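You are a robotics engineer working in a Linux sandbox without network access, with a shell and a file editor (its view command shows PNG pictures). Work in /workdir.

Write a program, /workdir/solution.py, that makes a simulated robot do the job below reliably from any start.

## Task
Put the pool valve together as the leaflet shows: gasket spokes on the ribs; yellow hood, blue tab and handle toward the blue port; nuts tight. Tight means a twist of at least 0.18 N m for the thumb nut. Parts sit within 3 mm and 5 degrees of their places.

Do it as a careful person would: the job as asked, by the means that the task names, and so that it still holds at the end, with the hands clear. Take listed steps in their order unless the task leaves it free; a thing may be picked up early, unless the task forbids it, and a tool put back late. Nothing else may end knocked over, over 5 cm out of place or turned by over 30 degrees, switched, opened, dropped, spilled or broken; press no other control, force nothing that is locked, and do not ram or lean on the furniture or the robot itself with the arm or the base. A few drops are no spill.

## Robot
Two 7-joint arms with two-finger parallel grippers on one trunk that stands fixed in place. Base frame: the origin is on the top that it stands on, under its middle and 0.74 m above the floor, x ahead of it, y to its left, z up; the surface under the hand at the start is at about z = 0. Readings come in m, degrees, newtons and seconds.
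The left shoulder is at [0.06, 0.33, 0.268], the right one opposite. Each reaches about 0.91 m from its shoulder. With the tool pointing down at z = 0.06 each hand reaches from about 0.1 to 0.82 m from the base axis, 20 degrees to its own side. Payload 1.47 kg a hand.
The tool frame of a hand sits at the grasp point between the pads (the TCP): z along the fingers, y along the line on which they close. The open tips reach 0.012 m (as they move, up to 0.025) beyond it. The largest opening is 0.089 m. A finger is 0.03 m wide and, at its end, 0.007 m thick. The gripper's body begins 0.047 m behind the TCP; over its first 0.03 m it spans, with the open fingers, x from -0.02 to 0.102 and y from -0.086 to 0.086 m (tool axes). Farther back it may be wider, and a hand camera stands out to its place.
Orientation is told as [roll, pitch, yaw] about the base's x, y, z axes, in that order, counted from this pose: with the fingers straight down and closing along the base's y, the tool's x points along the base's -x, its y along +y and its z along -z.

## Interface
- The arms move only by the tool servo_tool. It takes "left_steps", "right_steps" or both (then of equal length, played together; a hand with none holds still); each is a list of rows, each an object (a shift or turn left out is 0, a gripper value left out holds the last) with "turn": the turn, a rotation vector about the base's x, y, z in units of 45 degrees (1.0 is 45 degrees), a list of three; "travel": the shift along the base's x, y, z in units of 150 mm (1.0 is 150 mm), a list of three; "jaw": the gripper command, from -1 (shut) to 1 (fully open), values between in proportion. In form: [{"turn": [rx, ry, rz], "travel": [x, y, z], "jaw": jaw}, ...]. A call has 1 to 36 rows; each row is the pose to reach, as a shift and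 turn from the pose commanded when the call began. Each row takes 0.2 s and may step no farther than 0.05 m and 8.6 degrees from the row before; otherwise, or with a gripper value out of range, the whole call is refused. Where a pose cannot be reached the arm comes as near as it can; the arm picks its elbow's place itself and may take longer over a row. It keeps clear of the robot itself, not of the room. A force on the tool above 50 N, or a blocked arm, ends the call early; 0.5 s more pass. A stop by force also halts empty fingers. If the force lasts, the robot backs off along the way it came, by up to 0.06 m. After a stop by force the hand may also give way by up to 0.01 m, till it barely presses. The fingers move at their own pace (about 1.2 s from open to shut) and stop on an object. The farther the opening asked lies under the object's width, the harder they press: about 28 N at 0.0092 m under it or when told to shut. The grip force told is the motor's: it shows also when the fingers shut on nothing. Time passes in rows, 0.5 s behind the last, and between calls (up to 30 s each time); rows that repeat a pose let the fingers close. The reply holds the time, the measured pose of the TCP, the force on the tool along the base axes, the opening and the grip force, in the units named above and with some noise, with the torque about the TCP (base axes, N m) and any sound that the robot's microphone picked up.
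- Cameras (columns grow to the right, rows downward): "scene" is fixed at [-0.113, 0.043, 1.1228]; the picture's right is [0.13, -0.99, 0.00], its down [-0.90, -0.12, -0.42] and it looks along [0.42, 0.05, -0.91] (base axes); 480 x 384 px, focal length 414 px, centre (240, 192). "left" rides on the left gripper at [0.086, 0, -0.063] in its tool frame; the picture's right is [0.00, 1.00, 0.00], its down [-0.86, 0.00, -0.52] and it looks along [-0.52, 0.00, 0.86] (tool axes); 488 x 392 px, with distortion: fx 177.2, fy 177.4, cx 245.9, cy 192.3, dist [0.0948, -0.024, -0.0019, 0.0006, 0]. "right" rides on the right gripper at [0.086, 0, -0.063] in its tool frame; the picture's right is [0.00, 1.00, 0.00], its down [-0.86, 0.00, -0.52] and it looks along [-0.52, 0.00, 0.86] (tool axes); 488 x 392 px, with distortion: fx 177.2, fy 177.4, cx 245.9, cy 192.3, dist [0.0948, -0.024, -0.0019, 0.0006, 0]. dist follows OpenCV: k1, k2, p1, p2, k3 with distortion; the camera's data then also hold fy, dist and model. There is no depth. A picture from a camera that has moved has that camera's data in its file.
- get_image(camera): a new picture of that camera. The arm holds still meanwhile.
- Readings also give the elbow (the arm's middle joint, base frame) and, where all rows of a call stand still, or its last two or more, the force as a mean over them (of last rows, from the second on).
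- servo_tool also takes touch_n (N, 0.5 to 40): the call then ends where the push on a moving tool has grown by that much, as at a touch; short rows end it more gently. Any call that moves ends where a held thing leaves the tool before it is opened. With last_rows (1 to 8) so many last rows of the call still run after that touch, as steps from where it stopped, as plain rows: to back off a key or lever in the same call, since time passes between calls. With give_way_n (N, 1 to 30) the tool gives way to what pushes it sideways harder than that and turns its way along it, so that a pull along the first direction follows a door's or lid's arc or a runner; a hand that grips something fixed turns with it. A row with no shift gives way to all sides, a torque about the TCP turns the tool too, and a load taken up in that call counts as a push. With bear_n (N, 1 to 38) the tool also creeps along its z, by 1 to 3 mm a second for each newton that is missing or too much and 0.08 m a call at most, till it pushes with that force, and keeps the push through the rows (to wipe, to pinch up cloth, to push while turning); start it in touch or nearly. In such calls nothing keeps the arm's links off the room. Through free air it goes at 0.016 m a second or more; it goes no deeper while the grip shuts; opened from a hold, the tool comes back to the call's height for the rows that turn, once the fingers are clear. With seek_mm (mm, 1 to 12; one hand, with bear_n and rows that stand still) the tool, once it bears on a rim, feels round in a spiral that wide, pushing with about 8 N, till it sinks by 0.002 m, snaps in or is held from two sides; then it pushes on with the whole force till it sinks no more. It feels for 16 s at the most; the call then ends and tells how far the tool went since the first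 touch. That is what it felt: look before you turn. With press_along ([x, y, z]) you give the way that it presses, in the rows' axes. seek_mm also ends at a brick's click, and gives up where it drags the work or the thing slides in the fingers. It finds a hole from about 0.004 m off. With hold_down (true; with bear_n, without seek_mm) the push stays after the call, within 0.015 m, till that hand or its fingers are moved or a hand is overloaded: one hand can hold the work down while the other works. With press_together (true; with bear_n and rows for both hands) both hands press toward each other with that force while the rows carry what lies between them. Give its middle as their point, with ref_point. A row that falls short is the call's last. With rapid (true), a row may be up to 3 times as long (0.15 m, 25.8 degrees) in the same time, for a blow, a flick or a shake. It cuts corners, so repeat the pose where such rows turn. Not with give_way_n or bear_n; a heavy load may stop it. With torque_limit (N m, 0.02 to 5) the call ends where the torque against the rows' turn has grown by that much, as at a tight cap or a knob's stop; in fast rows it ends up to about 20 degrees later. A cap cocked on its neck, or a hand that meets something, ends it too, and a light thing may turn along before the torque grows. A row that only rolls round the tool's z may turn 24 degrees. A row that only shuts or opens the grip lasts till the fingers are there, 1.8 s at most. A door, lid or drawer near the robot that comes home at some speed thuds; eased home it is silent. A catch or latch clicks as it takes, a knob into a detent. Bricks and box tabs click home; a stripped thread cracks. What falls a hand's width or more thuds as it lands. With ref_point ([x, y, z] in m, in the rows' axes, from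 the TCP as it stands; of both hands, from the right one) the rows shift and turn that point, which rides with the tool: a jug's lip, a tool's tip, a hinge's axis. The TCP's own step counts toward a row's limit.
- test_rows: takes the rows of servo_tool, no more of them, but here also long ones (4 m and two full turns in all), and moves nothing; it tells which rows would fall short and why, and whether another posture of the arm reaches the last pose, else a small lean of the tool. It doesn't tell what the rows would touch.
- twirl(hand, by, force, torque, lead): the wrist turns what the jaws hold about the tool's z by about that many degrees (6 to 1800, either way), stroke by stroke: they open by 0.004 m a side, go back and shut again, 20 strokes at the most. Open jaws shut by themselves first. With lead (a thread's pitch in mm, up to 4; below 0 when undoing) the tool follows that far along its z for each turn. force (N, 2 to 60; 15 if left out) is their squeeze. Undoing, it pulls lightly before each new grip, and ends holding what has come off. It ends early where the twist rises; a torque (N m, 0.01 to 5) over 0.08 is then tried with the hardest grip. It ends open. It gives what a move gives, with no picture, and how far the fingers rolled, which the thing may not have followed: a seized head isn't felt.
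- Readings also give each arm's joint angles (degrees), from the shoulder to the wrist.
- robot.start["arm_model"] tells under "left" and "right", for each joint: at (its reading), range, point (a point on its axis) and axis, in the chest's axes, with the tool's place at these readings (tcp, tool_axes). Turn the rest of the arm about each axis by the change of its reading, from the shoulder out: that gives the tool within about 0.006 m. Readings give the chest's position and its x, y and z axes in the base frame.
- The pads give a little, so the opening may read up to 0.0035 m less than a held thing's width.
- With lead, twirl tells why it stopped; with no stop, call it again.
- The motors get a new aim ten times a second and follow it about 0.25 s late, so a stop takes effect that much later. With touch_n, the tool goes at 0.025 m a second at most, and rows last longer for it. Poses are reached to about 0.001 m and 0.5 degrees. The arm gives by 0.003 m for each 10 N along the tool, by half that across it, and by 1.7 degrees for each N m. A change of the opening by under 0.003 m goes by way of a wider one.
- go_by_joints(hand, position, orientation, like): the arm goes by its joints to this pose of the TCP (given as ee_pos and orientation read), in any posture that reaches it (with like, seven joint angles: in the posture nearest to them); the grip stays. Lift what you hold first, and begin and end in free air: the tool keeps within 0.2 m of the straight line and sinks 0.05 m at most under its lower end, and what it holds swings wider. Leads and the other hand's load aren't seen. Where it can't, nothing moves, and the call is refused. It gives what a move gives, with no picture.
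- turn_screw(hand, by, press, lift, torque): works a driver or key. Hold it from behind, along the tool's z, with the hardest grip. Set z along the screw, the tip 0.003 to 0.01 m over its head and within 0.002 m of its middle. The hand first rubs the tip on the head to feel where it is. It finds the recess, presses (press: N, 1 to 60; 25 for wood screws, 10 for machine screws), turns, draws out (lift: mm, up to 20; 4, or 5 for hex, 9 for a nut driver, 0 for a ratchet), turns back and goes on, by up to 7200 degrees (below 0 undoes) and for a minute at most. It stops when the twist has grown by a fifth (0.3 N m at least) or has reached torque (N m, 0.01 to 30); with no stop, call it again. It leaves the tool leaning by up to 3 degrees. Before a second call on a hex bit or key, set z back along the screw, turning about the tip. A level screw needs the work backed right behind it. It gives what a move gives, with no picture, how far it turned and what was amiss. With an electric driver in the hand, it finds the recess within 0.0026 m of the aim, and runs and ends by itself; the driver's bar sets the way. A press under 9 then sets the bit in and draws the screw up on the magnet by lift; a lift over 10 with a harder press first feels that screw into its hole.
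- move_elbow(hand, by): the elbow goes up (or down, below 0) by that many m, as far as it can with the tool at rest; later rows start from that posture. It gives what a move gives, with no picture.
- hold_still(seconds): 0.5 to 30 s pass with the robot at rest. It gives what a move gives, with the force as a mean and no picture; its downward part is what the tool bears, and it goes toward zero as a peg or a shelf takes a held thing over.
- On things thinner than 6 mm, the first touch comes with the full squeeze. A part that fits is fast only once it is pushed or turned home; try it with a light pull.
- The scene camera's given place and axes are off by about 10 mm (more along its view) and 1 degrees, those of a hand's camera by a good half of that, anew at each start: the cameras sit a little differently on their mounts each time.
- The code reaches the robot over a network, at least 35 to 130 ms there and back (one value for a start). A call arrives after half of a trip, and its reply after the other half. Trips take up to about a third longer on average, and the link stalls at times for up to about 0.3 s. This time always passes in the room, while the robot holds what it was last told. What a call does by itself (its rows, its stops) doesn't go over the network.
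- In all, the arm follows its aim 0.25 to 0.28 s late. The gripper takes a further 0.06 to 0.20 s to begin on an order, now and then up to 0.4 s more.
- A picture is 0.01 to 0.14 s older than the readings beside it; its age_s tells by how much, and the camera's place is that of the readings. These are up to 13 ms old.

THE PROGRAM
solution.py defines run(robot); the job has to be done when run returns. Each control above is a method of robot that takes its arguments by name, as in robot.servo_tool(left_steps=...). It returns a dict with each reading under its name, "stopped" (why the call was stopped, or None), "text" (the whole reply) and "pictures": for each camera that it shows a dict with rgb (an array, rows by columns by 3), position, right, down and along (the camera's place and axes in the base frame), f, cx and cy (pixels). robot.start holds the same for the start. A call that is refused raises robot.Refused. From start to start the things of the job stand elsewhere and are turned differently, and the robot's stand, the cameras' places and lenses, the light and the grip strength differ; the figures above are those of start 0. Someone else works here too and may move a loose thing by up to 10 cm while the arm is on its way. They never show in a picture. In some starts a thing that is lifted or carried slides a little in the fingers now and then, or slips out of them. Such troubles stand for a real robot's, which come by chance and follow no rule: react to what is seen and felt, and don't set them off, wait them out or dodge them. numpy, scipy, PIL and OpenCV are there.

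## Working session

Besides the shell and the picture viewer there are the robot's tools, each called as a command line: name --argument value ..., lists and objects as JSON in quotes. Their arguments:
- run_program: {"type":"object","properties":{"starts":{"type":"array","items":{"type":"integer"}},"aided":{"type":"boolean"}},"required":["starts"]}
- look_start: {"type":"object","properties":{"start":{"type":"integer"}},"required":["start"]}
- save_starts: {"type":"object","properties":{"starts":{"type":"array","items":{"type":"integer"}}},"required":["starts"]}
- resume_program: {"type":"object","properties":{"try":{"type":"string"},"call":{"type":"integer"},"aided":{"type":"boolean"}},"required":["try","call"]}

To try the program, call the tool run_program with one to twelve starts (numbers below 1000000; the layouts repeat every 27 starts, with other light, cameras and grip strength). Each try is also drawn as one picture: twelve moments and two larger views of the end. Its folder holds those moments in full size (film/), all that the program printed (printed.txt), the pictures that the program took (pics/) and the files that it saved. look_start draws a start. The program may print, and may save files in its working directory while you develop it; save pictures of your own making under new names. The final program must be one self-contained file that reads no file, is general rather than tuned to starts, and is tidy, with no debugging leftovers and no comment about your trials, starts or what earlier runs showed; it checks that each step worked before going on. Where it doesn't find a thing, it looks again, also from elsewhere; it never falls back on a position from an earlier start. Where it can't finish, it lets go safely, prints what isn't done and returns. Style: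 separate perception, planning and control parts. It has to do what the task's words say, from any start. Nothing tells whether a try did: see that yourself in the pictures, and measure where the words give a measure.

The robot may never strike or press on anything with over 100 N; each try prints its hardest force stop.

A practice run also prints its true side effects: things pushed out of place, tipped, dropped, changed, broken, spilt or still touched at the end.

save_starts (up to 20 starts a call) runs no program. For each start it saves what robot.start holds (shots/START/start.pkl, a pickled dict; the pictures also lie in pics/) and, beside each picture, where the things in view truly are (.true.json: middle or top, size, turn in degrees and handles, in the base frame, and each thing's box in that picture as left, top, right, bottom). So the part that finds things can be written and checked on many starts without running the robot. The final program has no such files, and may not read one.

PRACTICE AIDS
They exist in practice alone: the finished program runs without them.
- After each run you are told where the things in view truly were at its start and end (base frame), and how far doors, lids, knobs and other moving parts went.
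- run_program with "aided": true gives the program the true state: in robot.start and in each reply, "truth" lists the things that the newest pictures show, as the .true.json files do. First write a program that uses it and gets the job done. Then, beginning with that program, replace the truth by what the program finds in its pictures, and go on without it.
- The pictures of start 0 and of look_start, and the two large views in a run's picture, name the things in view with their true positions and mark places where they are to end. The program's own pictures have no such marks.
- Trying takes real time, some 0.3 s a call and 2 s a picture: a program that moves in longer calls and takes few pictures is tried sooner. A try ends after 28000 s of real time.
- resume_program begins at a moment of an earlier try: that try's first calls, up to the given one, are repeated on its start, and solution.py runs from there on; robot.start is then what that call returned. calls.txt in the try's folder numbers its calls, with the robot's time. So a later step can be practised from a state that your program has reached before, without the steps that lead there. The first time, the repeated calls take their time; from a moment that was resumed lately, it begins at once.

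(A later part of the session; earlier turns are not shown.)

run_program --starts '[232,233,234,235]' --aided true

```text
start 232: the program ran to its end; ended at 892 s after 493 calls; force stops 0; side effects: valve pin on the floor; picture: runs/043_start232/film.png
truly, at the start (base frame, m): spoked gasket middle [0.473, 0.28, 0.004], turned 88.0 degrees; valve rotor middle [0.343, 0.556, 0.052], turned 110.0 degrees; thrust washer middle [0.484, 0.116, 0.003], turned -38.0 degrees; valve spring middle [0.537, 0.434, 0.012], turned 43.0 degrees; valve cover middle [0.31, -0.089, 0.021], turned 67.0 degrees; valve handle middle [0.486, -0.063, 0.03], turned -76.0 degrees; handle pin middle [0.442, -0.265, 0.018], turned -71.0 degrees; thumb nut middle [0.26, -0.451, 0.009], turned -18.0 degrees; thumb nut middle [0.359, -0.381, 0.009], turned 111.0 degrees; thumb nut middle [0.644, -0.156, 0.009], turned 166.0 degrees; thumb nut middle [0.218, -0.295, 0.009], turned -117.0 degrees; pin holder middle [0.442, -0.265, 0.009], turned -71.0 degrees; handle rest middle [0.476, -0.019, 0.017], turned -76.0 degrees; leaflet middle [0.665, 0.108, 0.133], turned -85.0 degrees; gasket rest middle [0.34, 0.31, 0.006], turned -90.0 degrees
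truly, at the end (base frame, m): spoked gasket middle [0.34, 0.101, 0.054], turned 90.0 degrees; valve rotor middle [0.173, 0.062, 0.06], turned -114.0 degrees; thrust washer middle [0.484, 0.116, 0.003], turned -38.0 degrees; valve spring middle [0.537, 0.434, 0.012], turned 43.0 degrees; valve cover middle [0.171, 0.053, 0.059], turned -89.0 degrees; valve handle middle [0.145, 0.018, 0.064], turned -113.0 degrees; thumb nut middle [0.26, -0.451, 0.009], turned -18.0 degrees; thumb nut middle [0.359, -0.381, 0.009], turned 111.0 degrees; thumb nut middle [0.644, -0.156, 0.009], turned 166.0 degrees; thumb nut middle [0.218, -0.295, 0.009], turned -117.0 degrees; handle rest middle [0.476, -0.019, 0.017], turned -76.0 degrees
Setback: the handle did not go in.
Setback: the handle did not go in.
Setback: missed on purpose.
Setback: let go on purpose.
Setback: let go on purpose.
Setback: the pin slipped out of the fingers.
Stopped: the pin is nowhere to be seen. Not fitted: pin.
END clock 892 real 1112

start 233: the program ran to its end; ended at 692 s after 397 calls; force stops 0; side effects: none; picture: runs/043_start233/film.png
truly, at the start (base frame, m): spoked gasket middle [0.489, 0.346, 0.004], turned 0.0 degrees; valve rotor middle [0.261, 0.579, 0.052], turned -146.0 degrees; thrust washer middle [0.473, 0.513, 0.003], turned 67.0 degrees; valve spring middle [0.49, 0.19, 0.012], turned -68.0 degrees; valve cover middle [0.288, -0.043, 0.021], turned 74.0 degrees; valve handle middle [0.559, 0.049, 0.013], turned 93.0 degrees; handle pin middle [0.556, -0.15, 0.018], turned -69.0 degrees; thumb nut middle [0.217, 0.189, 0.009], turned -170.0 degrees; thumb nut middle [0.158, -0.252, 0.009], turned 103.0 degrees; thumb nut middle [0.484, 0.105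, 0.009], turned 68.0 degrees; thumb nut middle [0.567, -0.069, 0.009], turned 167.0 degrees; handle rest middle [0.48, 0.026, 0.017], turned -90.0 degrees; pin holder middle [0.556, -0.15, 0.009], turned -69.0 degrees; gasket rest middle [0.34, 0.41, 0.006], turned -90.0 degrees; leaflet middle [0.682, 0.189, 0.133], turned -89.0 degrees
truly, at the end (base frame, m): valve rotor middle [0.341, 0.2, 0.097], turned -91.0 degrees; valve spring middle [0.49, 0.19, 0.012], turned -68.0 degrees; valve cover middle [0.341, 0.191, 0.106], turned -90.0 degrees; valve handle middle [0.341, 0.153, 0.123], turned -91.0 degrees; handle pin middle [0.336, 0.2, 0.138], turned 90.0 degrees; thumb nut middle [0.178, 0.12, 0.009], turned -127.0 degrees; thumb nut middle [0.158, -0.252, 0.009], turned 103.0 degrees; thumb nut middle [0.484, 0.105, 0.009], turned 68.0 degrees; thumb nut middle [0.567, -0.069, 0.009], turned 167.0 degrees; gasket rest middle [0.34, 0.41, 0.006], turned -90.0 degrees; handle rest middle [0.48, 0.026, 0.017], turned -90.0 degrees; leaflet middle [0.682, 0.189, 0.133], turned -89.0 degrees
Setback: missed on purpose.
Setback: let go on purpose.
Setback: the fingers missed the pin.
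Setback: the fingers missed the pin.
Setback: the right arm has no clear way.
Setback: the right arm has no clear way.
Setback: let go on purpose.
The valve is assembled.
END clock 692 real 764

start 234: the program ran to its end; ended at 584 s after 375 calls; force stops 0; side effects: none; picture: runs/043_start234/film.png
truly, at the start (base frame, m): spoked gasket middle [0.441, 0.271, 0.011], turned 17.0 degrees; valve rotor middle [0.236, 0.476, 0.054], turned -64.0 degrees; thrust washer middle [0.448, 0.226, 0.016], turned 107.0 degrees; valve spring middle [0.19, 0.175, 0.012], turned -93.0 degrees; valve cover middle [0.271, -0.325, 0.021], turned -24.0 degrees; valve handle middle [0.368, -0.096, 0.03], turned -88.0 degrees; handle pin middle [0.449, -0.247, 0.018], turned -126.0 degrees; thumb nut middle [0.45, -0.16, 0.009], turned -13.0 degrees; thumb nut middle [0.492, -0.069, 0.009], turned -94.0 degrees; thumb nut middle [0.15, -0.101, 0.009], turned 99.0 degrees; thumb nut middle [0.543, -0.383, 0.009], turned 156.0 degrees; handle rest middle [0.367, -0.05, 0.017], turned -88.0 degrees; pin holder middle [0.449, -0.247, 0.009], turned -126.0 degrees; leaflet middle [0.672, 0.116, 0.133], turned -89.0 degrees; gasket rest middle [0.34, 0.31, 0.006], turned -90.0 degrees
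truly, at the end (base frame, m): valve rotor middle [0.341, 0.1, 0.097], turned -90.0 degrees; valve spring middle [0.19, 0.175, 0.012], turned -93.0 degrees; valve cover middle [0.341, 0.092, 0.106], turned -90.0 degrees; valve handle middle [0.342, 0.054, 0.123], turned -89.0 degrees; handle pin middle [0.336, 0.1, 0.138], turned -90.0 degrees; thumb nut middle [0.45, -0.16, 0.009], turned -13.0 degrees; thumb nut middle [0.492, -0.069, 0.009], turned -94.0 degrees; thumb nut middle [0.15, -0.101, 0.009], turned 99.0 degrees; thumb nut middle [0.543, -0.383, 0.009], turned 156.0 degrees; handle rest middle [0.367, -0.05, 0.017], turned -88.0 degrees; gasket rest middle [0.34, 0.31, 0.006], turned -90.0 degrees; leaflet middle [0.672, 0.116, 0.133], turned -89.0 degrees
Setback: missed on purpose.
Setback: let go on purpose.
Setback: let go on purpose.
The valve is assembled.
END clock 584 real 676

start 235: the program ran to its end; ended at 606 s after 359 calls; force stops 0; side effects: none; picture: runs/043_start235/film.png
truly, at the start (base frame, m): spoked gasket middle [0.431, 0.304, 0.004], turned 66.0 degrees; valve rotor middle [0.238, 0.606, 0.052], turned 91.0 degrees; thrust washer middle [0.466, 0.057, 0.003], turned -141.0 degrees; valve spring middle [0.557, 0.411, 0.012], turned 41.0 degrees; valve cover middle [0.215, -0.082, 0.021], turned 92.0 degrees; valve handle middle [0.521, -0.13, 0.013], turned -45.0 degrees; handle pin middle [0.372, -0.204, 0.018], turned -101.0 degrees; thumb nut middle [0.157, 0.072, 0.009], turned 172.0 degrees; thumb nut middle [0.281, -0.217, 0.009], turned -39.0 degrees; thumb nut middle [0.286, -0.271, 0.009], turned 103.0 degrees; thumb nut middle [0.434, -0.292, 0.009], turned -9.0 degrees; leaflet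 middle [0.631, 0.143, 0.133], turned -88.0 degrees; pin holder middle [0.372, -0.204, 0.009], turned -101.0 degrees; handle rest middle [0.43, -0.024, 0.017], turned -90.0 degrees; gasket rest middle [0.29, 0.36, 0.006], turned -90.0 degrees
truly, at the end (base frame, m): valve rotor middle [0.291, 0.15, 0.097], turned -91.0 degrees; thrust washer middle [0.466, 0.057, 0.003], turned -141.0 degrees; valve spring middle [0.557, 0.411, 0.012], turned 41.0 degrees; valve cover middle [0.291, 0.142, 0.106], turned -90.0 degrees; valve handle middle [0.291, 0.104, 0.123], turned -90.0 degrees; handle pin middle [0.286, 0.15, 0.138], turned -89.0 degrees; thumb nut middle [0.157, 0.072, 0.009], turned 172.0 degrees; thumb nut middle [0.281, -0.217, 0.009], turned -39.0 degrees; thumb nut middle [0.286, -0.271, 0.009], turned 103.0 degrees; thumb nut middle [0.434, -0.292, 0.009], turned -9.0 degrees; gasket rest middle [0.29, 0.36, 0.006], turned -90.0 degrees; handle rest middle [0.43, -0.024, 0.017], turned -90.0 degrees; leaflet middle [0.631, 0.143, 0.133], turned -88.0 degrees
Setback: missed on purpose.
Setback: let go on purpose.
Setback: let go on purpose.
The valve is assembled.
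END clock 606 real 684
```

```bash
cd /workdir; cp final_v2.py solution.py; awk '/STEP .* pin/{f=1} f' runs/043_start232/notes.txt | grep -v "picture\|travel\|settled" | cut -c1-260 | head -120
```

```text
 370.5 STEP 4 pin after call 208 
 370.5 choose pin (433.9 -266.6 19.6 y107.2 t90.5) to_seat 9.158 left (411.3 -273.6 42.0 y17.2 t162.5) | err [-0.7  0.7  1.6] true y-71 t90
 378.3   track pin 0.6985 (434.6 -266.8 18.0 y108.5 t90.8) 2 | err [-0.   0.6 -0.1] true y-71 t90
 378.3 FAULT miss 
 378.3 SETBACK missed on purpose 
 381.2 choose pin (434.6 -266.8 18.0 y108.5 t90.8) table 7.942 right (438.1 -265.7 41.7 y18.5 t161.2) | err [-0.   0.6 -0.1] true y-71 t90
 394.8   track pin 0.5682 (434.6 -266.9 17.8 y109.1 t90.3) 4 | err [ 0.   0.7 -0.2] true y-71 t90
 402.7   at grip [ 1.28 -0.35 -0.09] None 
 404.3   clasp pin 0.0156 0.016 
 405.9 choose pin (502.2 -360.0 8.0 y90.0 t90.0) to_seat 1.16 right (486.2 -360.0 27.1 y-0.0 t180.0) | err [ 68. -95. -10.] true y-71 t90
 408.8   before pin (501.1 -361.4 66.1 y90.0 t89.8) | err [ 0.9 -0.4  0.1] true y-90 t89
 408.8   regard pin (500.3 -361.4 65.3 y90.0 t89.6) 0.3605 | err [ 0.1 -0.4 -0.6] true y-90 t89
 408.8    loose pin (497.4 -361.4 63.9 y89.9 t90.6) 0.3973 | err [-2.8 -0.4 -2.2] true y-90 t89
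 408.8    final pin (501.1 -361.4 65.8 y90.0 t89.6) | err [ 0.9 -0.4 -0.2] true y-90 t89
 414.9 choose pin (500.8 -358.9 8.0 y90.1 t90.3) to_seat 1.152 right (484.9 -358.9 27.2 y0.1 t179.7) | err [  0.6   2.1 -58. ] true y-90 t89
 423.0   track pin 0.6268 (500.2 -356.1 7.0 y84.5 t89.4) 2 | err [-0.   1.2 -1. ] true y-90 t90
 429.8   at grip [-0.7215 -0.7831  0.0144] None 
 431.1   clasp pin 0.0158 0.016 
 437.7   before pin (289.0 99.9 165.3 y89.9 t90.0) | err [-0.2 -0.1  0.3] true y-90 t91
 437.7   regard pin (289.7 100.0 164.7 y90.0 t90.0) 0.4724 | err [ 0.5  0.  -0.3] true y-90 t91
 437.7    loose pin (288.0 100.1 162.4 y89.9 t87.6) 0.4892 | err [-1.2  0.1 -2.2] true y-90 t91
 437.7    final pin (290.1 100.0 165.2 y90.0 t90.0) | err [0.9 0.  0.2] true y-90 t91
 439.3 FAULT drop 19 
 443.5 SETBACK let go on purpose 
 459.5 ON WAY pin 0.1723 (307.5 99.7 123.0 y-89.8 t57.6) [26.31 19.45] 2 | err [ 64.1  -4.2 115.2] true y-89 t79
 469.7 find pin [0.3141 0.0998 0.1272] 0.2594 (230.4 101.8 17.7 y-85.4 t91.0) | err [-27.3  -2.8   5.5] true y-89 t79
 493.3   track pin 0.3368 (248.6 106.6 8.1 y79.5 t89.7) 2 | err [ 6.3  1.2 -3.9] true y-89 t79
 504.2 find pin [ 0.3401  0.1    -0.    ] 0.1603 (486.3 111.3 18.0 y140.5 t89.7) | err [241.3  13.3   6.1] true y-89 t79
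 515.4 find pin [0.2   0.098 0.   ] 0.6551 (247.3 108.1 7.8 y98.8 t89.5) | err [ 5.   5.3 -4.1] true y-89 t79
 525.4 INSPECT handle 0.8795 (340.2 100.9 125.5 y-90.1 t0.9) [1.73 0.91] 2 | err [ 0.   0.6 -1.9] true y-90 t0
 525.4 choose pin (247.3 108.1 8.1 y98.8 t89.5) to_seat 5.13 right (223.6 104.5 30.1 y-171.2 t161.5) | err [ 5.   5.3 -3.8] true y-89 t79
 538.1   track pin 0.4131 (246.0 103.3 7.4 y83.4 t94.1) 2 | err [ 3.7 -1.6 -5.2] true y-89 t79
 538.1 choose pin (246.0 103.3 8.0 y83.4 t94.1) to_seat 4.624 right (224.0 105.8 31.8 y173.4 t166.1) | err [ 3.7 -1.6 -4.6] true y-89 t79
 550.4   track pin 0.3478 (248.8 103.6 8.7 y85.2 t90.1) 4 | err [ 6.6 -1.1 -3.3] true y-89 t79
 560.6   at grip [-0.36 -1.07 -0.68] None 
 561.8   clasp pin 0.0159 0.016 
 567.7   before pin (290.2 99.6 162.5 y90.0 t89.7) | err [ 7.   0.6 -3.5] true y-88 t78
 567.7   regard pin (289.0 99.6 162.4 y90.2 t89.7) 0.2615 | err [ 5.8  0.7 -3.6] true y-88 t78
 567.7    loose pin (285.8 99.4 162.8 y89.6 t78.4) 0.4581 | err [ 2.5  0.4 -1.7] true y-88 t78
 567.7    final pin (283.1 99.4 163.9 y89.6 t78.4) | err [-0.3  0.4 -0.5] true y-88 t78
 570.8 FAULT drop 15 
 575.1 SETBACK let go on purpose 
 593.0 ON WAY pin 0.6145 (312.7 100.4 135.2 y-88.4 t81.6) [18.39  5.17] 2 | err [ 0.4  0.7 -0.7] true y-87 t82
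 603.1 INSPECT handle 0.8963 (340.5 100.7 125.0 y-90.1 t0.5) [2.12 0.46] 2 | err [ 0.4  0.4 -2.2] true y-90 t0
 610.8   pushed [ 1.63 -0.77  0.25] 0 None 
 619.7 ON WAY pin 0.7628 (328.4 100.2 136.9 y-89.6 t85.7) [1.64 2.62] 2 | err [ 0.2  0.3 -0.5] true y-89 t87
 619.7 DONE pin 
 619.7 STEP 4 pin after call 356 
 619.7 choose pin (328.4 100.2 136.9 y90.4 t85.7) table 5.151 right (303.1 100.1 157.2 y-179.6 t157.7) | err [ 0.2  0.3 -0.5] true y-89 t87
 632.4   track pin 0.3869 (328.2 100.3 138.6 y94.5 t80.2) 2 | err [-0.1  0.9  1.9] true y-89 t87
 632.4 choose pin (328.2 100.3 138.6 y94.4 t80.2) to_table_unturned 2.423 right (334.9 101.1 156.0 y80.0 t180.0) | err [-0.1  0.9  1.9] true y-89 t87
 645.8   track pin 0.4717 (328.5 100.0 137.9 y91.0 t82.4) 4 | err [0.2 0.1 0.9] true y-89 t87
 653.4   at grip [-0.5679 -0.6659 -0.3074] None 
 655.1   clasp pin 0.0469 0.0475 
 656.6    call 375 servo_tool stopped in row 1 (right hand): the force on the tool changed by as much as was asked; the commanded pose now lies on the row's line, as far along as the tool got [] 
 663.1    call 377 servo_tool stopped in row 8 (right hand): the held thing left the tool; the commanded pose is now the measured one [] 
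 663.1 SETBACK the pin slipped out of the fingers 
 681.9 find pin [0.1792 0.0502 0.1046] 0.1431 (130.9 113.4 8.2 y-116.6 t90.0) | err [-42.   60.9 -83.8] true y-99 t68
 694.3 find pin [ 0.3401  0.1    -0.    ] 0.1946 (154.4 22.5 18.7 y-58.1 t89.7) | err [-18.3 -37.6 -73.3] true y-99 t68
 706.7 find pin [0.2   0.098 0.   ] 0.2133 (228.3 75.0 18.0 y164.6 t89.6) | err [ 64.3  26.5 -73.9] true y-99 t68
 722.9   track pin 0.1991 (246.5 69.2 18.5 y-77.3 t91.0) 2 | err [ 72.9  11.4 -73.6] true y-99 t68
 740.4 find pin [ 0.2   -0.131  0.   ] 0.223 (144.5 56.8 18.1 y-34.3 t90.1) | err [-25.9  -5.6 -73.9] true y-99 t68
 759.5   track pin 0.2404 (197.8 -24.5 17.9 y-102.3 t90.0) 2 | err [ 26.1 -80.8 -73.1] true y-105 t70
 772.9 find pin [0.45  0.098 0.   ] 0.1813 (480.2 113.1 17.4 y62.2 t91.0) | err [323.1  51.5 -73.7] true y-105 t70
 780.8 find pin [0.2   0.327 0.   ] 0 None 
 793.3 find pin [ 0.45  -0.131  0.   ] 0 None 
 805.4 find pin [0.45  0.327 0.   ] 0.1998 (485.2 134.8 18.2 y85.6 t90.8) | err [329.   76.2 -72.9] true y-105 t70
 815.6 find pin [ 0.2  -0.36  0.  ] 0 None 
 824.6 find pin [ 0.45 -0.36  0.  ] 0 None 
 836.2 find pin [0.2   0.556 0.   ] 0 (48.3 413.7 34.3 y107.1 t90.1) | err [-108.3  358.   -56.7] true y-105 t70
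 849.2 find pin [0.45  0.556 0.   ] 0 None 
 861.4 find pin [0.349  0.1    0.0528] 0.2191 (149.1 20.3 18.5 y-59.5 t89.6) | err [-21.6 -41.7 -72.5] true y-105 t70
 886.6   track pin 0.1635 (238.7 96.5 15.8 y83.2 t90.7) 2 | err [525.5 -42.5 684.7] true y128 t140
 886.6 Traceback (most recent call last):
  File "solution.py", line 2478, in run
    fitter.assemble()
    ~~~~~~~~~~~~~~~^^
  File "solution.py", line 2451, in assemble
    self.advance(seat)
    ~~~~~~~~~~~~^^^^^^
  File "solution.py", line 2619, in _advance_saving
    _advance(F, seat)
    ~~~~~~~~^^^^^^^^^
  File "solution.py", line 2423, in advance
    self.recover(seat)
    ~~~~~~~~~~~~^^^^^^
  File "solution.py", line 2399, in recover
    self.place.find(thing.kind.name, [thing.middle])
    ~~~~~~~~~~~~~~~^^^^^^^^^^^^^^^^^^^^^^^^^^^^^^^^^
  File "solution.py", line 2026, in find
    raise Unfinished(f"the {name} is nowhere to be seen")
<run_path>.Unfinished: the pin is nowhere to be seen
 
 892.2 END real 1112 cpu 87.58 
```

View /workdir/runs/043_start232/film.png

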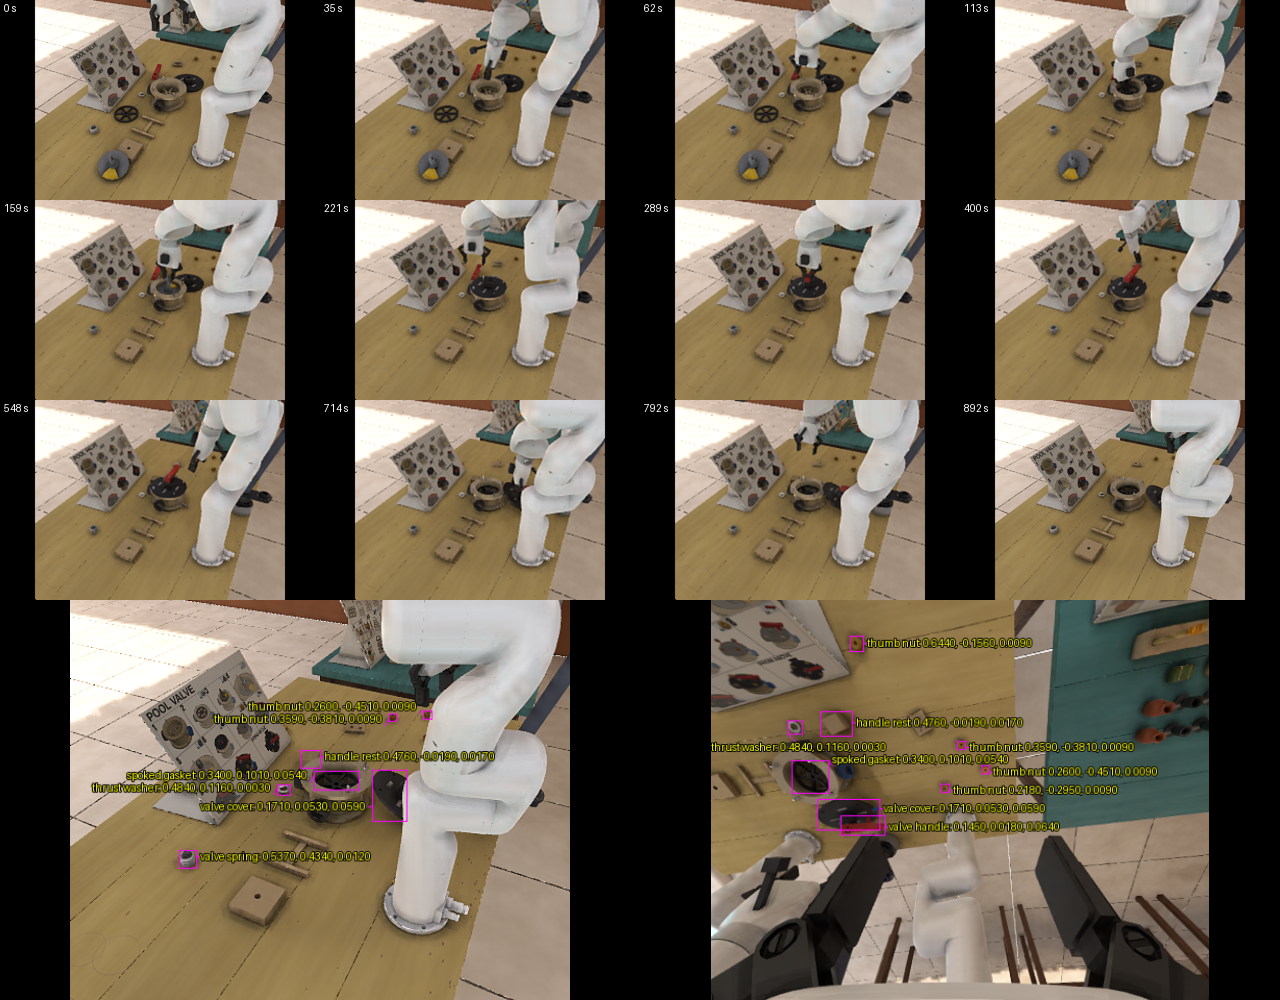

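```bash
cd /workdir; for s in 233 234 235; do echo == $s; awk '/STEP .* pin/{f=1} f' runs/043_start$s/notes.txt | grep -v "picture\|travel\|settled\|before pin\|regard pin\|loose pin" | cut -c1-200 ; done | head -230
```

```text
== 233
 317.4 STEP 4 pin after call 173 
 317.4 choose pin (548.3 -153.1 19.7 y111.8 t89.7) to_seat 8.758 right (526.1 -162.0 41.8 y21.8 t161.7) | err [-0.5 -0.2  1.8] true y-69 t90
 328.0   track pin 0.6846 (549.3 -153.2 17.6 y113.0 t90.4) 2 | err [ 0.5 -0.1 -0.4] true y-69 t90
 328.0 FAULT miss 
 328.0 SETBACK missed on purpose 
 331.0 choose pin (549.3 -153.2 17.6 y113.0 t90.4) table 7.76 right (552.6 -151.8 41.3 y23.0 t161.6) | err [ 0.5 -0.1 -0.4] true y-69 t90
 339.4   track pin 0.5986 (549.3 -152.9 17.3 y111.9 t90.1) 4 | err [ 0.5  0.  -0.8] true y-69 t90
 347.8   at grip [0.476  0.5046 0.6462] None 
 349.0   clasp pin 0.0157 0.016 
 350.7 choose pin (562.2 -270.0 8.0 y90.0 t90.0) to_seat 1.119 right (546.2 -270.0 27.1 y-0.0 t180.0) | err [  14. -120.  -10.] true y-69 t90
 353.7    final pin (561.0 -268.3 66.1 y88.2 t89.7) | err [ 0.8  0.5 -0.8] true y-92 t90
 359.8 choose pin (561.5 -271.0 9.2 y90.2 t89.9) to_seat 1.105 right (545.4 -271.1 28.3 y0.2 t179.9) | err [  1.3  -2.  -57.8] true y-92 t90
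 368.1   track pin 0.6905 (561.3 -268.8 7.8 y93.2 t90.2) 2 | err [ 0.1  0.6 -0.2] true y-90 t90
 375.9   at grip [ 0.38  1.1  -0.06] None 
 377.2   clasp pin 0.0158 0.016 
 384.2    final pin (289.7 201.2 163.0 y90.2 t89.9) | err [ 1.5  0.2 -0. ] true y-90 t90
 387.6 FAULT drop 21 
 391.4 SETBACK let go on purpose 
 407.6 ON WAY pin 0.1476 (306.3 199.9 123.8 y-89.5 t54.7) [27.57 21.2 ] 2 | err [131.7 -19.  120.3] true y-100 t90
 418.9 find pin [0.3127 0.2    0.1283] 0.7308 (188.8 217.9 8.8 y-100.3 t90.0) | err [0.1 0.3 0.8] true y-100 t90
 438.7 INSPECT handle 0.9547 (340.3 200.8 125.2 y-90.4 t0.6) [1.95 0.67] 2 | err [-0.   0.5 -2.2] true y-90 t0
 438.7 choose pin (188.8 217.9 8.8 y-100.3 t90.0) to_table_unturned 5.904 right (183.6 211.7 29.7 y-80.0 t160.0) | err [0.1 0.3 0.8] true y-100 t90
 454.3   track pin 0.6291 (188.3 218.1 8.0 y-100.7 t90.1) 2 | err [-0.4  0.6 -0. ] true y-100 t90
 460.0    call 257 servo_tool stopped in row 2 (right hand): the force on the tool changed by as much as was asked; the commanded pose now lies on the row's line, as far along as the tool got [] 
 460.0   at grip [ 1.57 -8.77 26.34] stopped in row 2 (right hand): the force on the tool changed by as much as was asked; the commanded pose now lies on the row's line, as far along as the tool got 
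 463.3 SETBACK the fingers missed the pin 
 466.2 choose pin (188.3 218.1 8.0 y-100.7 t90.1) to_table_unturned 6.811 right (183.6 209.4 29.4 y-80.0 t140.0) | err [-0.4  0.6 -0. ] true y-100 t90
 474.8   track pin 0.5142 (188.2 218.7 7.6 y-99.2 t89.2) 2 | err [-0.5  1.  -0.3] true y-100 t90
 474.8 choose pin (188.2 218.7 8.2 y-99.2 t89.2) to_table_unturned 6.661 right (183.5 209.4 29.3 y-80.0 t140.0) | err [-0.5  1.   0.3] true y-100 t90
 483.8   track pin 0.5263 (187.8 219.2 7.4 y-99.8 t89.0) 4 | err [-0.9  1.5 -0.5] true y-100 t90
 488.5    call 275 servo_tool stopped in row 2 (right hand): the force on the tool changed by as much as was asked; the commanded pose now lies on the row's line, as far along as the tool got [] 
 488.5   at grip [  4.11 -27.1   31.78] stopped in row 2 (right hand): the force on the tool changed by as much as was asked; the commanded pose now lies on the row's line, as far along as the tool go
 491.9 SETBACK the fingers missed the pin 
 494.9 choose nut (217.5 189.3 0.4 y0.0 t0.3) table 3.56 right (215.0 181.9 34.0 y69.8 t152.1) | err [ 0.5  0.3 -0.1] true y-170 t0
 504.7   track nut 0.5728 (217.0 189.6 0.0 y-4.1 t1.1) 2 | err [ 0.   0.4 -0.5] true y-170 t0
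 513.9   at grip [-0.0183  0.7397  0.171 ] None 
 515.4   clasp nut 0.024 0.0252 
 521.3   before nut (181.0 120.8 57.1 y49.7 t0.3) | err [ 0.1 -0.1 -0.4] true y-126 t1
 521.3   regard nut (180.8 121.2 56.4 y49.7 t2.0) 0.4592 | err [-0.3  0.4 -1.1] true y-126 t1
 521.3    loose nut (180.8 121.2 56.5 y49.7 t2.1) 0.4595 | err [-0.3  0.5 -1. ] true y-126 t1
 521.3    final nut (181.0 120.8 55.2 y49.7 t2.0) | err [-0.1  0.1 -2.3] true y-126 t1
 527.5 choose pin (187.8 219.2 8.3 y-99.8 t89.0) to_table_unturned 5.919 right (175.6 210.4 29.4 y-120.0 t140.0) | err [-0.9  1.5  0.4] true y-100 t90
 530.4 REFUSED 300 go_by_joints it found no way there; nothing moved 
 536.4   track pin 0.583 (189.5 220.7 6.9 y-99.8 t89.6) 1 | err [ 0.9  3.  -1.1] true y-100 t90
 545.8   at grip [0.0933 0.2549 0.0242] None 
 547.5   clasp pin 0.0468 0.0472 
 549.1 choose pin (412.3 -178.7 8.1 y80.2 t89.6) to_seat 1.67 right (396.4 -175.9 27.1 y-9.8 t179.6) | err [ 2.39e+02 -3.99e+02  1.00e-01] true y-100 t90
 549.1 SETBACK the right arm has no clear way 
 549.1 choose pin (418.7 -187.7 8.1 y170.2 t89.6) to_seat 2.196 right (415.9 -203.6 27.1 y-99.8 t179.6) | err [ 2.39e+02 -3.99e+02  1.00e-01] true y-100 t90
 549.1 SETBACK the right arm has no clear way 
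 549.1 choose pin (421.3 -172.3 8.1 y-9.8 t89.6) to_seat 1.579 right (424.1 -156.4 27.1 y-99.8 t179.6) | err [ 2.39e+02 -3.99e+02  1.00e-01] true y-100 t90
 562.1    final pin (420.8 -171.3 63.1 y-9.5 t89.6) | err [-1.5  1.  -2.8] true y-9 t90
 568.3 FAULT stand it up 
 568.3 choose pin (420.1 -173.3 8.2 y-9.8 t89.6) to_seat 1.41 right (422.8 -157.4 27.2 y-99.8 t179.6) | err [ -2.2  -1.  -57.7] true y-9 t90
 580.6   track pin 0.8073 (422.1 -175.8 7.2 y-7.3 t90.0) 2 | err [ 0.1 -0.5 -0.8] true y-8 t90
 586.7   at grip [0.8934 0.4707 0.7094] None 
 588.1   clasp pin 0.0157 0.016 
 595.2    final pin (290.8 201.6 164.8 y90.3 t90.0) | err [ 1.5 -0.3 -0.2] true y90 t90
 597.8 FAULT drop 11 
 602.7 SETBACK let go on purpose 
 619.8 ON WAY pin 0.6236 (316.5 199.5 136.2 y-88.2 t84.4) [13.85  3.54] 2 | err [ 0.3 -0.3 -1.1] true y93 t84
 631.3 INSPECT handle 0.9632 (340.8 200.5 125.6 y-90.4 t1.0) [1.66 1.01] 2 | err [-0.6  0.3 -2.1] true y-90 t0
 631.3 choose pin (316.5 199.5 136.2 y91.8 t84.4) to_seat 2.036 right (298.7 198.9 153.6 y1.8 t174.4) | err [ 0.3 -0.3 -1.1] true y93 t84
 647.1   track pin 0.6908 (316.6 199.5 136.4 y91.2 t84.1) 2 | err [ 0.3 -0.3 -0.8] true y93 t84
 657.0   at grip [ 1.    0.12 -0.44] None 
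 658.5   clasp pin 0.0157 0.016 
 664.1    final pin (289.3 199.5 165.6 y89.6 t89.7) | err [ 1.1  0.5 -0.3] true y90 t89
 666.7 FAULT aside 3 
 667.5   insert [-38.43   0.15  -0.11] [ 0.0041  0.1937 -0.0545] None 
 667.5   insert [-38.43   0.15  -0.11] [ 0.0041  0.1937 -0.0545] None 
 667.5   insert [-38.43   0.15  -0.11] [ 0.0041  0.1937 -0.0545] None 
 672.7   insert [1.33 0.95 0.06] [ 0.0044  0.2937 -0.0545] None 
 680.2   pushed [1.07 1.36 0.34] 0 None 
 689.5 ON WAY pin 0.8168 (328.6 199.5 137.0 y-90.4 t85.9) [1.68 2.47] 2 | err [ 0.4 -0.5 -0.4] true y90 t87
 689.5 DONE pin 
 691.8 END real 763.6 cpu 56.4 
== 234
 266.0 STEP 4 pin after call 167 
 266.0 choose pin (443.7 -243.1 19.1 y56.4 t89.1) to_seat 9.596 left (423.6 -229.8 40.9 y-33.6 t161.1) | err [ 1.2 -0.5  1.2] true y-126 t90
 274.1   track pin 0.732 (443.3 -242.8 17.4 y54.6 t90.2) 2 | err [ 0.7 -0.3 -0.6] true y-126 t90
 274.1 FAULT miss 
 274.1 SETBACK missed on purpose 
 277.1 choose pin (443.3 -242.8 17.4 y54.6 t90.2) table 7.814 right (446.1 -244.7 41.1 y-35.4 t161.8) | err [ 0.7 -0.3 -0.6] true y-126 t90
 289.4   track pin 0.7803 (443.4 -242.6 17.3 y55.7 t90.8) 4 | err [ 0.8 -0.  -0.8] true y-126 t90
 295.2   at grip [0.4166 0.1141 0.7237] None 
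 296.5   clasp pin 0.0156 0.016 
 298.1 choose pin (562.2 -270.0 8.0 y90.0 t90.0) to_seat 1.117 right (546.2 -270.0 27.1 y-0.0 t180.0) | err [121. -23. -10.] true y-126 t90
 301.4    final pin (561.0 -270.3 66.3 y88.8 t89.2) | err [ 0.8 -0.5 -0.5] true y-91 t89
 304.8    call 191 servo_tool stopped in row 2 (right hand): the force on the tool changed by as much as was asked; the commanded pose now lies on the row's line, as far along as the tool got [] 
 308.0 choose pin (562.9 -271.1 8.0 y89.9 t90.0) to_seat 1.099 right (546.9 -271.0 27.1 y-0.1 t180.0) | err [  2.7  -1.1 -59. ] true y-91 t89
 316.0   track pin 0.7442 (562.8 -270.1 6.9 y90.2 t88.5) 2 | err [ 0.5 -0.1 -0.9] true y-90 t90
 324.3   at grip [ 0.0295 -0.0308  0.0281] None 
 325.7   clasp pin 0.0155 0.016 
 332.1    final pin (290.8 100.6 165.0 y89.7 t89.9) | err [1.6 0.6 1. ] true y-90 t91
 333.7 FAULT drop 20 
 335.9    call 212 servo_tool stopped in row 8 (right hand): the force on the tool changed by as much as was asked; the commanded pose now lies on the row's line, as far along as the tool got [] 
 335.9 FAULT not reached 
 335.9   insert [-26.92   0.55  -0.58] [-0.0872 -0.086   0.0583] stopped in row 8 (right hand): the force on the tool changed by as much as was asked; the commanded pose now lies on the row's line, as
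 335.9   insert [-26.92   0.55  -0.58] [-0.0872 -0.086   0.0583] stopped in row 8 (right hand): the force on the tool changed by as much as was asked; the commanded pose now lies on the row's line, as
 335.9   insert [-26.92   0.55  -0.58] [-0.0872 -0.086   0.0583] stopped in row 8 (right hand): the force on the tool changed by as much as was asked; the commanded pose now lies on the row's line, as
 341.0   insert [ 1.45  0.58 -0.41] [-0.0873  0.0139  0.1583] None 
 348.0   pushed [ 1.36 -0.05 -0.47] 0.0001 None 
 356.8 ON WAY pin 0.8176 (328.5 99.4 136.6 y-89.3 t85.3) [1.89 2.85] 2 | err [ 0.3 -0.5 -0.8] true y-90 t87
 356.8 DONE pin 
 356.8 STEP 4 pin after call 227 
 356.8 choose pin (328.5 99.4 136.6 y90.7 t85.3) table 4.86 right (303.0 99.1 156.8 y-179.3 t157.3) | err [ 0.3 -0.5 -0.8] true y-90 t87
 364.0   track pin 0.3729 (328.4 99.9 138.3 y92.4 t81.9) 2 | err [0.1 0.3 1.4] true y-90 t87
 371.9   at grip [0.8619 0.4424 0.2742] None 
 373.0   clasp pin 0.0157 0.016 
 376.7 choose pin (180.0 37.8 8.0 y0.0 t90.0) to_seat 1.442 right (180.0 53.8 27.1 y90.0 t180.0) | err [-156.  -70. -130.] true y-90 t87
 381.7    final pin (179.7 28.0 56.9 y-0.2 t104.3) | err [ 0.7 -9.5 -9. ] true y179 t95
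 387.6 FAULT stand it up 
 387.6 choose pin (179.3 39.1 8.0 y-0.1 t90.2) to_seat 1.393 right (179.3 55.0 27.2 y89.9 t179.8) | err [  0.3   1.3 -56. ] true y179 t95
 396.2   track pin 0.6576 (179.1 52.5 7.4 y-1.4 t89.3) 2 | err [-0.1  0.7 -0.5] true y179 t90
 404.9   at grip [ 0.5298  0.6139 -0.6844] None 
 406.2   clasp pin 0.0157 0.016 
 412.1    final pin (290.2 99.4 162.3 y89.8 t90.4) | err [-1.  -0.6  0.3] true y-90 t91
 415.2 FAULT drop 20 
 418.9 SETBACK let go on purpose 
 436.8 ON WAY pin 0.5331 (308.7 100.6 132.1 y-90.4 t76.6) [23.35  8.04] 2 | err [ 0.3  0.5 -1.1] true y-94 t76
 446.9 INSPECT handle 0.9409 (341.3 100.8 126.3 y-90.1 t2.8) [1.69 2.82] 2 | err [ 0.4  0.6 -1.4] true y-90 t3
 446.9 choose pin (308.7 100.6 132.1 y89.6 t76.6) to_seat 1.776 right (288.8 100.7 146.9 y-0.4 t166.6) | err [ 0.3  0.5 -1.1] true y-94 t76
 459.6   track pin 0.5812 (307.9 100.7 133.1 y84.1 t86.7) 2 | err [-0.4 -0.1 -1.5] true y-94 t76
 459.6 choose pin (307.9 100.7 133.1 y84.1 t86.7) to_seat 1.234 right (290.9 102.4 151.2 y-5.9 t176.7) | err [-0.4 -0.1 -1.5] true y-94 t76
 469.1   track pin 0.5802 (308.8 100.6 133.5 y86.3 t84.4) 4 | err [ 0.5  0.  -0.8] true y-94 t76
 477.6   at grip [-0.3382 -0.7024 -0.3125] None 
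 478.8   clasp pin 0.0155 0.016 
 483.5    final pin (292.1 101.6 165.3 y90.6 t81.3) | err [ 2.8 -0.3  1.5] true y-91 t82
 485.8 FAULT drop 13 
 490.3 SETBACK let go on purpose 
 506.3 ON WAY pin 0.5601 (311.8 99.1 134.5 y-88.1 t81.4) [19.5   5.28] 2 | err [ 0.5  0.4 -1.3] true y-90 t81
 517.3 INSPECT handle 0.9049 (340.5 100.4 124.7 y-89.2 t2.0) [2.43 2.14] 2 | err [-1.   0.1 -2.4] true y-89 t0
 517.3 choose pin (311.8 99.1 134.5 y91.9 t81.4) to_seat 1.946 right (293.1 98.5 151.0 y1.9 t171.4) | err [ 0.5  0.4 -1.3] true y-90 t81
 530.1   track pin 0.7286 (312.1 98.9 134.3 y92.3 t79.7) 2 | err [ 0.8  0.1 -1.4] true y-90 t81
 537.0   at grip [-0.88 -1.18 -0.79] None 
 538.4   clasp pin 0.0155 0.016 
 543.5    final pin (288.8 100.9 164.1 y90.6 t89.8) | err [ 0.6  0.  -0.9] true y-89 t91
 545.8 FAULT aside -3 
 546.5   insert [-37.46  -0.2   -0.2 ] [ 0.0412 -0.2059  0.0133] None 
 546.5   insert [-37.46  -0.2   -0.2 ] [ 0.0412 -0.2059  0.0133] None 
 546.5   insert [-37.46  -0.2   -0.2 ] [ 0.0412 -0.2059  0.0133] None 
 548.7    call 349 servo_tool stopped in row 8 (right hand): the force on the tool changed by as much as was asked; the commanded pose now lies on the row's line, as far along as the tool got [] 
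 548.7   insert [-28.26   1.06  -0.1 ] [ 0.1414 -0.2061  0.1134] stopped in row 8 (right hand): the force on the tool changed by as much as was asked; the commanded pose now lies on the row's line, as
 550.8   insert [-38.56   0.06   2.61] [0.4422 0.0931 0.1128] None 
 550.8   insert [-38.56   0.06   2.61] [0.4422 0.0931 0.1128] None 
 550.8   insert [-38.56   0.06   2.61] [0.4422 0.0931 0.1128] None 
 553.1    call 352 servo_tool stopped in row 9 (right hand): the force on the tool changed by as much as was asked; the commanded pose now lies on the row's line, as far along as the tool got [] 
 553.1   insert [-28.46   0.46   1.82] [0.5423 0.0923 0.0127] stopped in row 9 (right hand): the force on the tool changed by as much as was asked; the commanded pose now lies on the row's line, as fa
 557.5   insert [-38.49  -0.29  -2.32] [-0.2574  0.1952  0.0137] None 
 557.5   insert [-38.49  -0.29  -2.32] [-0.2574  0.1952  0.0137] None 
 557.5   insert [-38.49  -0.29  -2.32] [-0.2574  0.1952  0.0137] None 
 559.7    call 358 servo_tool stopped in row 8 (right hand): the force on the tool changed by as much as was asked; the commanded pose now lies on the row's line, as far along as the tool got [] 
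 559.7   insert [-28.59   0.81  -2.92] [-0.2574  0.1952  0.0137] stopped in row 8 (right hand): the force on the tool changed by as much as was asked; the commanded pose now lies on the row's line, as
 561.0   insert [-38.19  -2.99   1.28] [-0.2574  0.1952  0.0137] None 
 561.0   insert [-38.19  -2.99   1.28] [-0.2574  0.1952  0.0137] None 
 561.0   insert [-38.19  -2.99   1.28] [-0.2574  0.1952  0.0137] None 
 566.2   insert [ 2.34 -3.57  0.51] [0.0422 0.0942 0.1132] None 
 573.3   pushed [ 0.9565 -0.2461 -0.3674] 0 None 
 582.2 ON WAY pin 0.8097 (328.6 99.8 137.0 y-89.3 t85.0) [1.73 3.04] 2 | err [ 0.4 -0.1 -0.3] true y-90 t87
 582.2 DONE pin 
 584.4 END real 675.7 cpu 41.15 
== 235
 308.8 STEP 4 pin after call 177 
 308.8 choose pin (365.9 -201.7 18.2 y78.8 t88.6) to_seat 10.09 left (342.1 -197.1 39.8 y-11.2 t160.6) | err [1.6 0.7 0.4] true y-101 t90
 323.2   track pin 0.742 (365.0 -202.5 17.1 y78.4 t90.4) 2 | err [ 0.6 -0.1 -0.9] true y-101 t90
 323.2 FAULT miss 
 323.2 SETBACK missed on purpose 
 326.3 choose pin (365.0 -202.5 17.1 y78.4 t90.4) table 7.959 right (368.4 -203.3 40.8 y-11.6 t161.6) | err [ 0.6 -0.1 -0.9] true y-101 t90
 339.3   track pin 0.7301 (365.1 -202.3 17.5 y78.6 t89.9) 4 | err [ 0.7  0.1 -0.5] true y-101 t90
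 346.9   at grip [ 0.0683 -0.0223  0.3165] None 
 348.6   clasp pin 0.0157 0.016 
 350.2 choose pin (532.2 -300.0 8.0 y90.0 t90.0) to_seat 1.154 right (516.2 -300.0 27.1 y-0.0 t180.0) | err [168. -96. -10.] true y-101 t90
 353.6    final pin (532.5 -300.0 66.8 y89.4 t90.0) | err [ 0.3 -0.  -0.2] true y-90 t90
 359.7 choose pin (532.8 -300.0 8.0 y89.9 t90.0) to_seat 1.103 right (516.8 -299.9 27.1 y-0.1 t180.0) | err [  0.6  -0.  -59. ] true y-90 t90
 368.0   track pin 0.7674 (532.9 -301.4 7.5 y93.2 t89.8) 2 | err [ 0.7  0.1 -0.4] true y-89 t90
 375.5   at grip [-0.2267 -0.2412  0.711 ] None 
 376.9   clasp pin 0.0153 0.016 
 384.3    final pin (239.7 149.1 163.7 y89.4 t88.7) | err [-0.5  0.  -0.1] true y-91 t90
 386.0 FAULT drop 21 
 389.9 SETBACK let go on purpose 
 408.5 ON WAY pin 0.6644 (257.3 150.0 132.2 y-89.9 t71.9) [25.08 10.84] 2 | err [0.7 0.  0.6] true y-87 t73
 419.8 INSPECT handle 0.9405 (290.6 150.4 126.2 y-91.2 t2.8) [0.99 2.91] 2 | err [-0.3  0.2 -1.4] true y-91 t3
 419.8 choose pin (257.3 150.0 132.2 y90.1 t71.9) table 1.841 right (253.1 150.0 155.8 y0.1 t179.9) | err [0.7 0.  0.6] true y-87 t73
 434.7   track pin 0.5 (255.4 150.5 132.2 y79.3 t90.5) 2 | err [-0.9 -0.9 -1.8] true y-87 t73
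 434.7 choose pin (255.4 150.5 132.2 y79.3 t90.5) table 0.1422 right (239.9 153.5 151.5 y-10.7 t179.5) | err [-0.9 -0.9 -1.8] true y-87 t73
 444.2   track pin 0.4195 (257.2 149.3 131.0 y84.8 t85.2) 4 | err [ 0.9 -1.4 -2.4] true y-87 t73
 453.6   at grip [-0.1957 -0.5107  0.0572] None 
 454.8   clasp pin 0.0155 0.016 
 457.7 choose pin (532.2 -300.0 8.0 y90.0 t90.0) to_seat 1.34 right (516.2 -300.0 27.1 y-0.0 t180.0) | err [ 276. -450. -126.] true y-87 t73
 463.5    final pin (531.4 -298.4 66.6 y90.1 t78.9) | err [ 1.1 -0.3  0.1] true y-87 t79
 469.6 FAULT stand it up 
 469.6 choose pin (532.8 -300.3 8.7 y90.3 t90.2) to_seat 1.11 right (516.9 -300.3 27.9 y0.3 t179.8) | err [  2.6  -2.2 -59.3] true y-87 t79
 478.0   track pin 0.7344 (532.0 -300.4 7.1 y90.5 t88.5) 2 | err [ 0.8 -0.3 -0.7] true y-90 t90
 485.7   at grip [0.089  0.6058 0.0284] None 
 487.1   clasp pin 0.0155 0.016 
 494.5    final pin (241.6 149.5 164.2 y90.3 t89.8) | err [ 1.4 -0.5  0.2] true y-90 t91
 496.1 FAULT drop 11 
 501.0 SETBACK let go on purpose 
 518.1 ON WAY pin 0.632 (265.7 150.6 136.3 y-90.2 t82.3) [14.66  4.61] 2 | err [ 0.5  0.5 -0.6] true y-89 t84
 529.3 INSPECT handle 0.9694 (290.3 150.8 126.2 y-90.8 t1.2) [1.18 1.32] 2 | err [-0.4  0.6 -1.3] true y-90 t0
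 529.3 choose pin (265.7 150.6 136.3 y89.8 t82.3) to_seat 2.09 right (247.3 150.6 153.1 y-0.2 t172.3) | err [ 0.5  0.5 -0.6] true y-89 t84
 544.5   track pin 0.7167 (265.8 150.4 136.1 y89.5 t80.9) 2 | err [ 0.5  0.3 -0.7] true y-89 t84
 552.8   at grip [-0.5368 -0.5211  0.0139] None 
 554.0   clasp pin 0.0156 0.016 
 559.5    final pin (238.9 150.2 164.4 y89.7 t89.8) | err [ 0.7  0.1 -0.6] true y-91 t93
 562.0 FAULT aside 3 
 562.9   insert [-37.23   0.36   0.73] [-0.0768  0.0009 -0.0816] None 
 562.9   insert [-37.23   0.36   0.73] [-0.0768  0.0009 -0.0816] None 
 562.9   insert [-37.23   0.36   0.73] [-0.0768  0.0009 -0.0816] None 
 564.9    call 330 servo_tool stopped in row 7 (right hand): the force on the tool changed by as much as was asked; the commanded pose now lies on the row's line, as far along as the tool got [] 
 564.9   insert [-29.03   0.29   0.73] [-0.0768  0.0008  0.0184] stopped in row 7 (right hand): the force on the tool changed by as much as was asked; the commanded pose now lies on the row's line, as
 565.9   insert [-38.5    0.49   2.66] [-0.0777 -0.0992  0.0183] None 
 565.9   insert [-38.5    0.49   2.66] [-0.0777 -0.0992  0.0183] None 
 565.9   insert [-38.5    0.49   2.66] [-0.0777 -0.0992  0.0183] None 
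 568.3    call 332 servo_tool stopped in row 9 (right hand): the force on the tool changed by as much as was asked; the commanded pose now lies on the row's line, as far along as the tool got [] 
 568.3   insert [-28.73   0.19   2.63] [-0.0768  0.0008  0.0184] stopped in row 9 (right hand): the force on the tool changed by as much as was asked; the commanded pose now lies on the row's line, as
 570.5   insert [-37.7    0.69  -2.94] [-0.0777 -0.0992  0.0183] None 
 570.5   insert [-37.7    0.69  -2.94] [-0.0777 -0.0992  0.0183] None 
 570.5   insert [-37.7    0.69  -2.94] [-0.0777 -0.0992  0.0183] None 
 572.8    call 335 servo_tool stopped in row 8 (right hand): the force on the tool changed by as much as was asked; the commanded pose now lies on the row's line, as far along as the tool got [] 
 572.8   insert [-28.7    1.56  -2.51] [0.1276 0.499  0.0175] stopped in row 8 (right hand): the force on the tool changed by as much as was asked; the commanded pose now lies on the row's line, as fa
 577.5   insert [-37.56  -3.04   1.49] [ 0.4214 -0.2036  0.0182] None 
 577.5   insert [-37.56  -3.04   1.49] [ 0.4214 -0.2036  0.0182] None 
 577.5   insert [-37.56  -3.04   1.49] [ 0.4214 -0.2036  0.0182] None 
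 579.8    call 341 servo_tool stopped in row 8 (right hand): the force on the tool changed by as much as was asked; the commanded pose now lies on the row's line, as far along as the tool got [] 
 579.8   insert [-28.8   -1.84   1.66] [ 0.4223 -0.1036  0.0179] stopped in row 8 (right hand): the force on the tool changed by as much as was asked; the commanded pose now lies on the row's line, as
 582.0   insert [-37.73   2.06   1.23] [-0.0768  0.0009 -0.0816] None 
 582.0   insert [-37.73   2.06   1.23] [-0.0768  0.0009 -0.0816] None 
 582.0   insert [-37.73   2.06   1.23] [-0.0768  0.0009 -0.0816] None 
```

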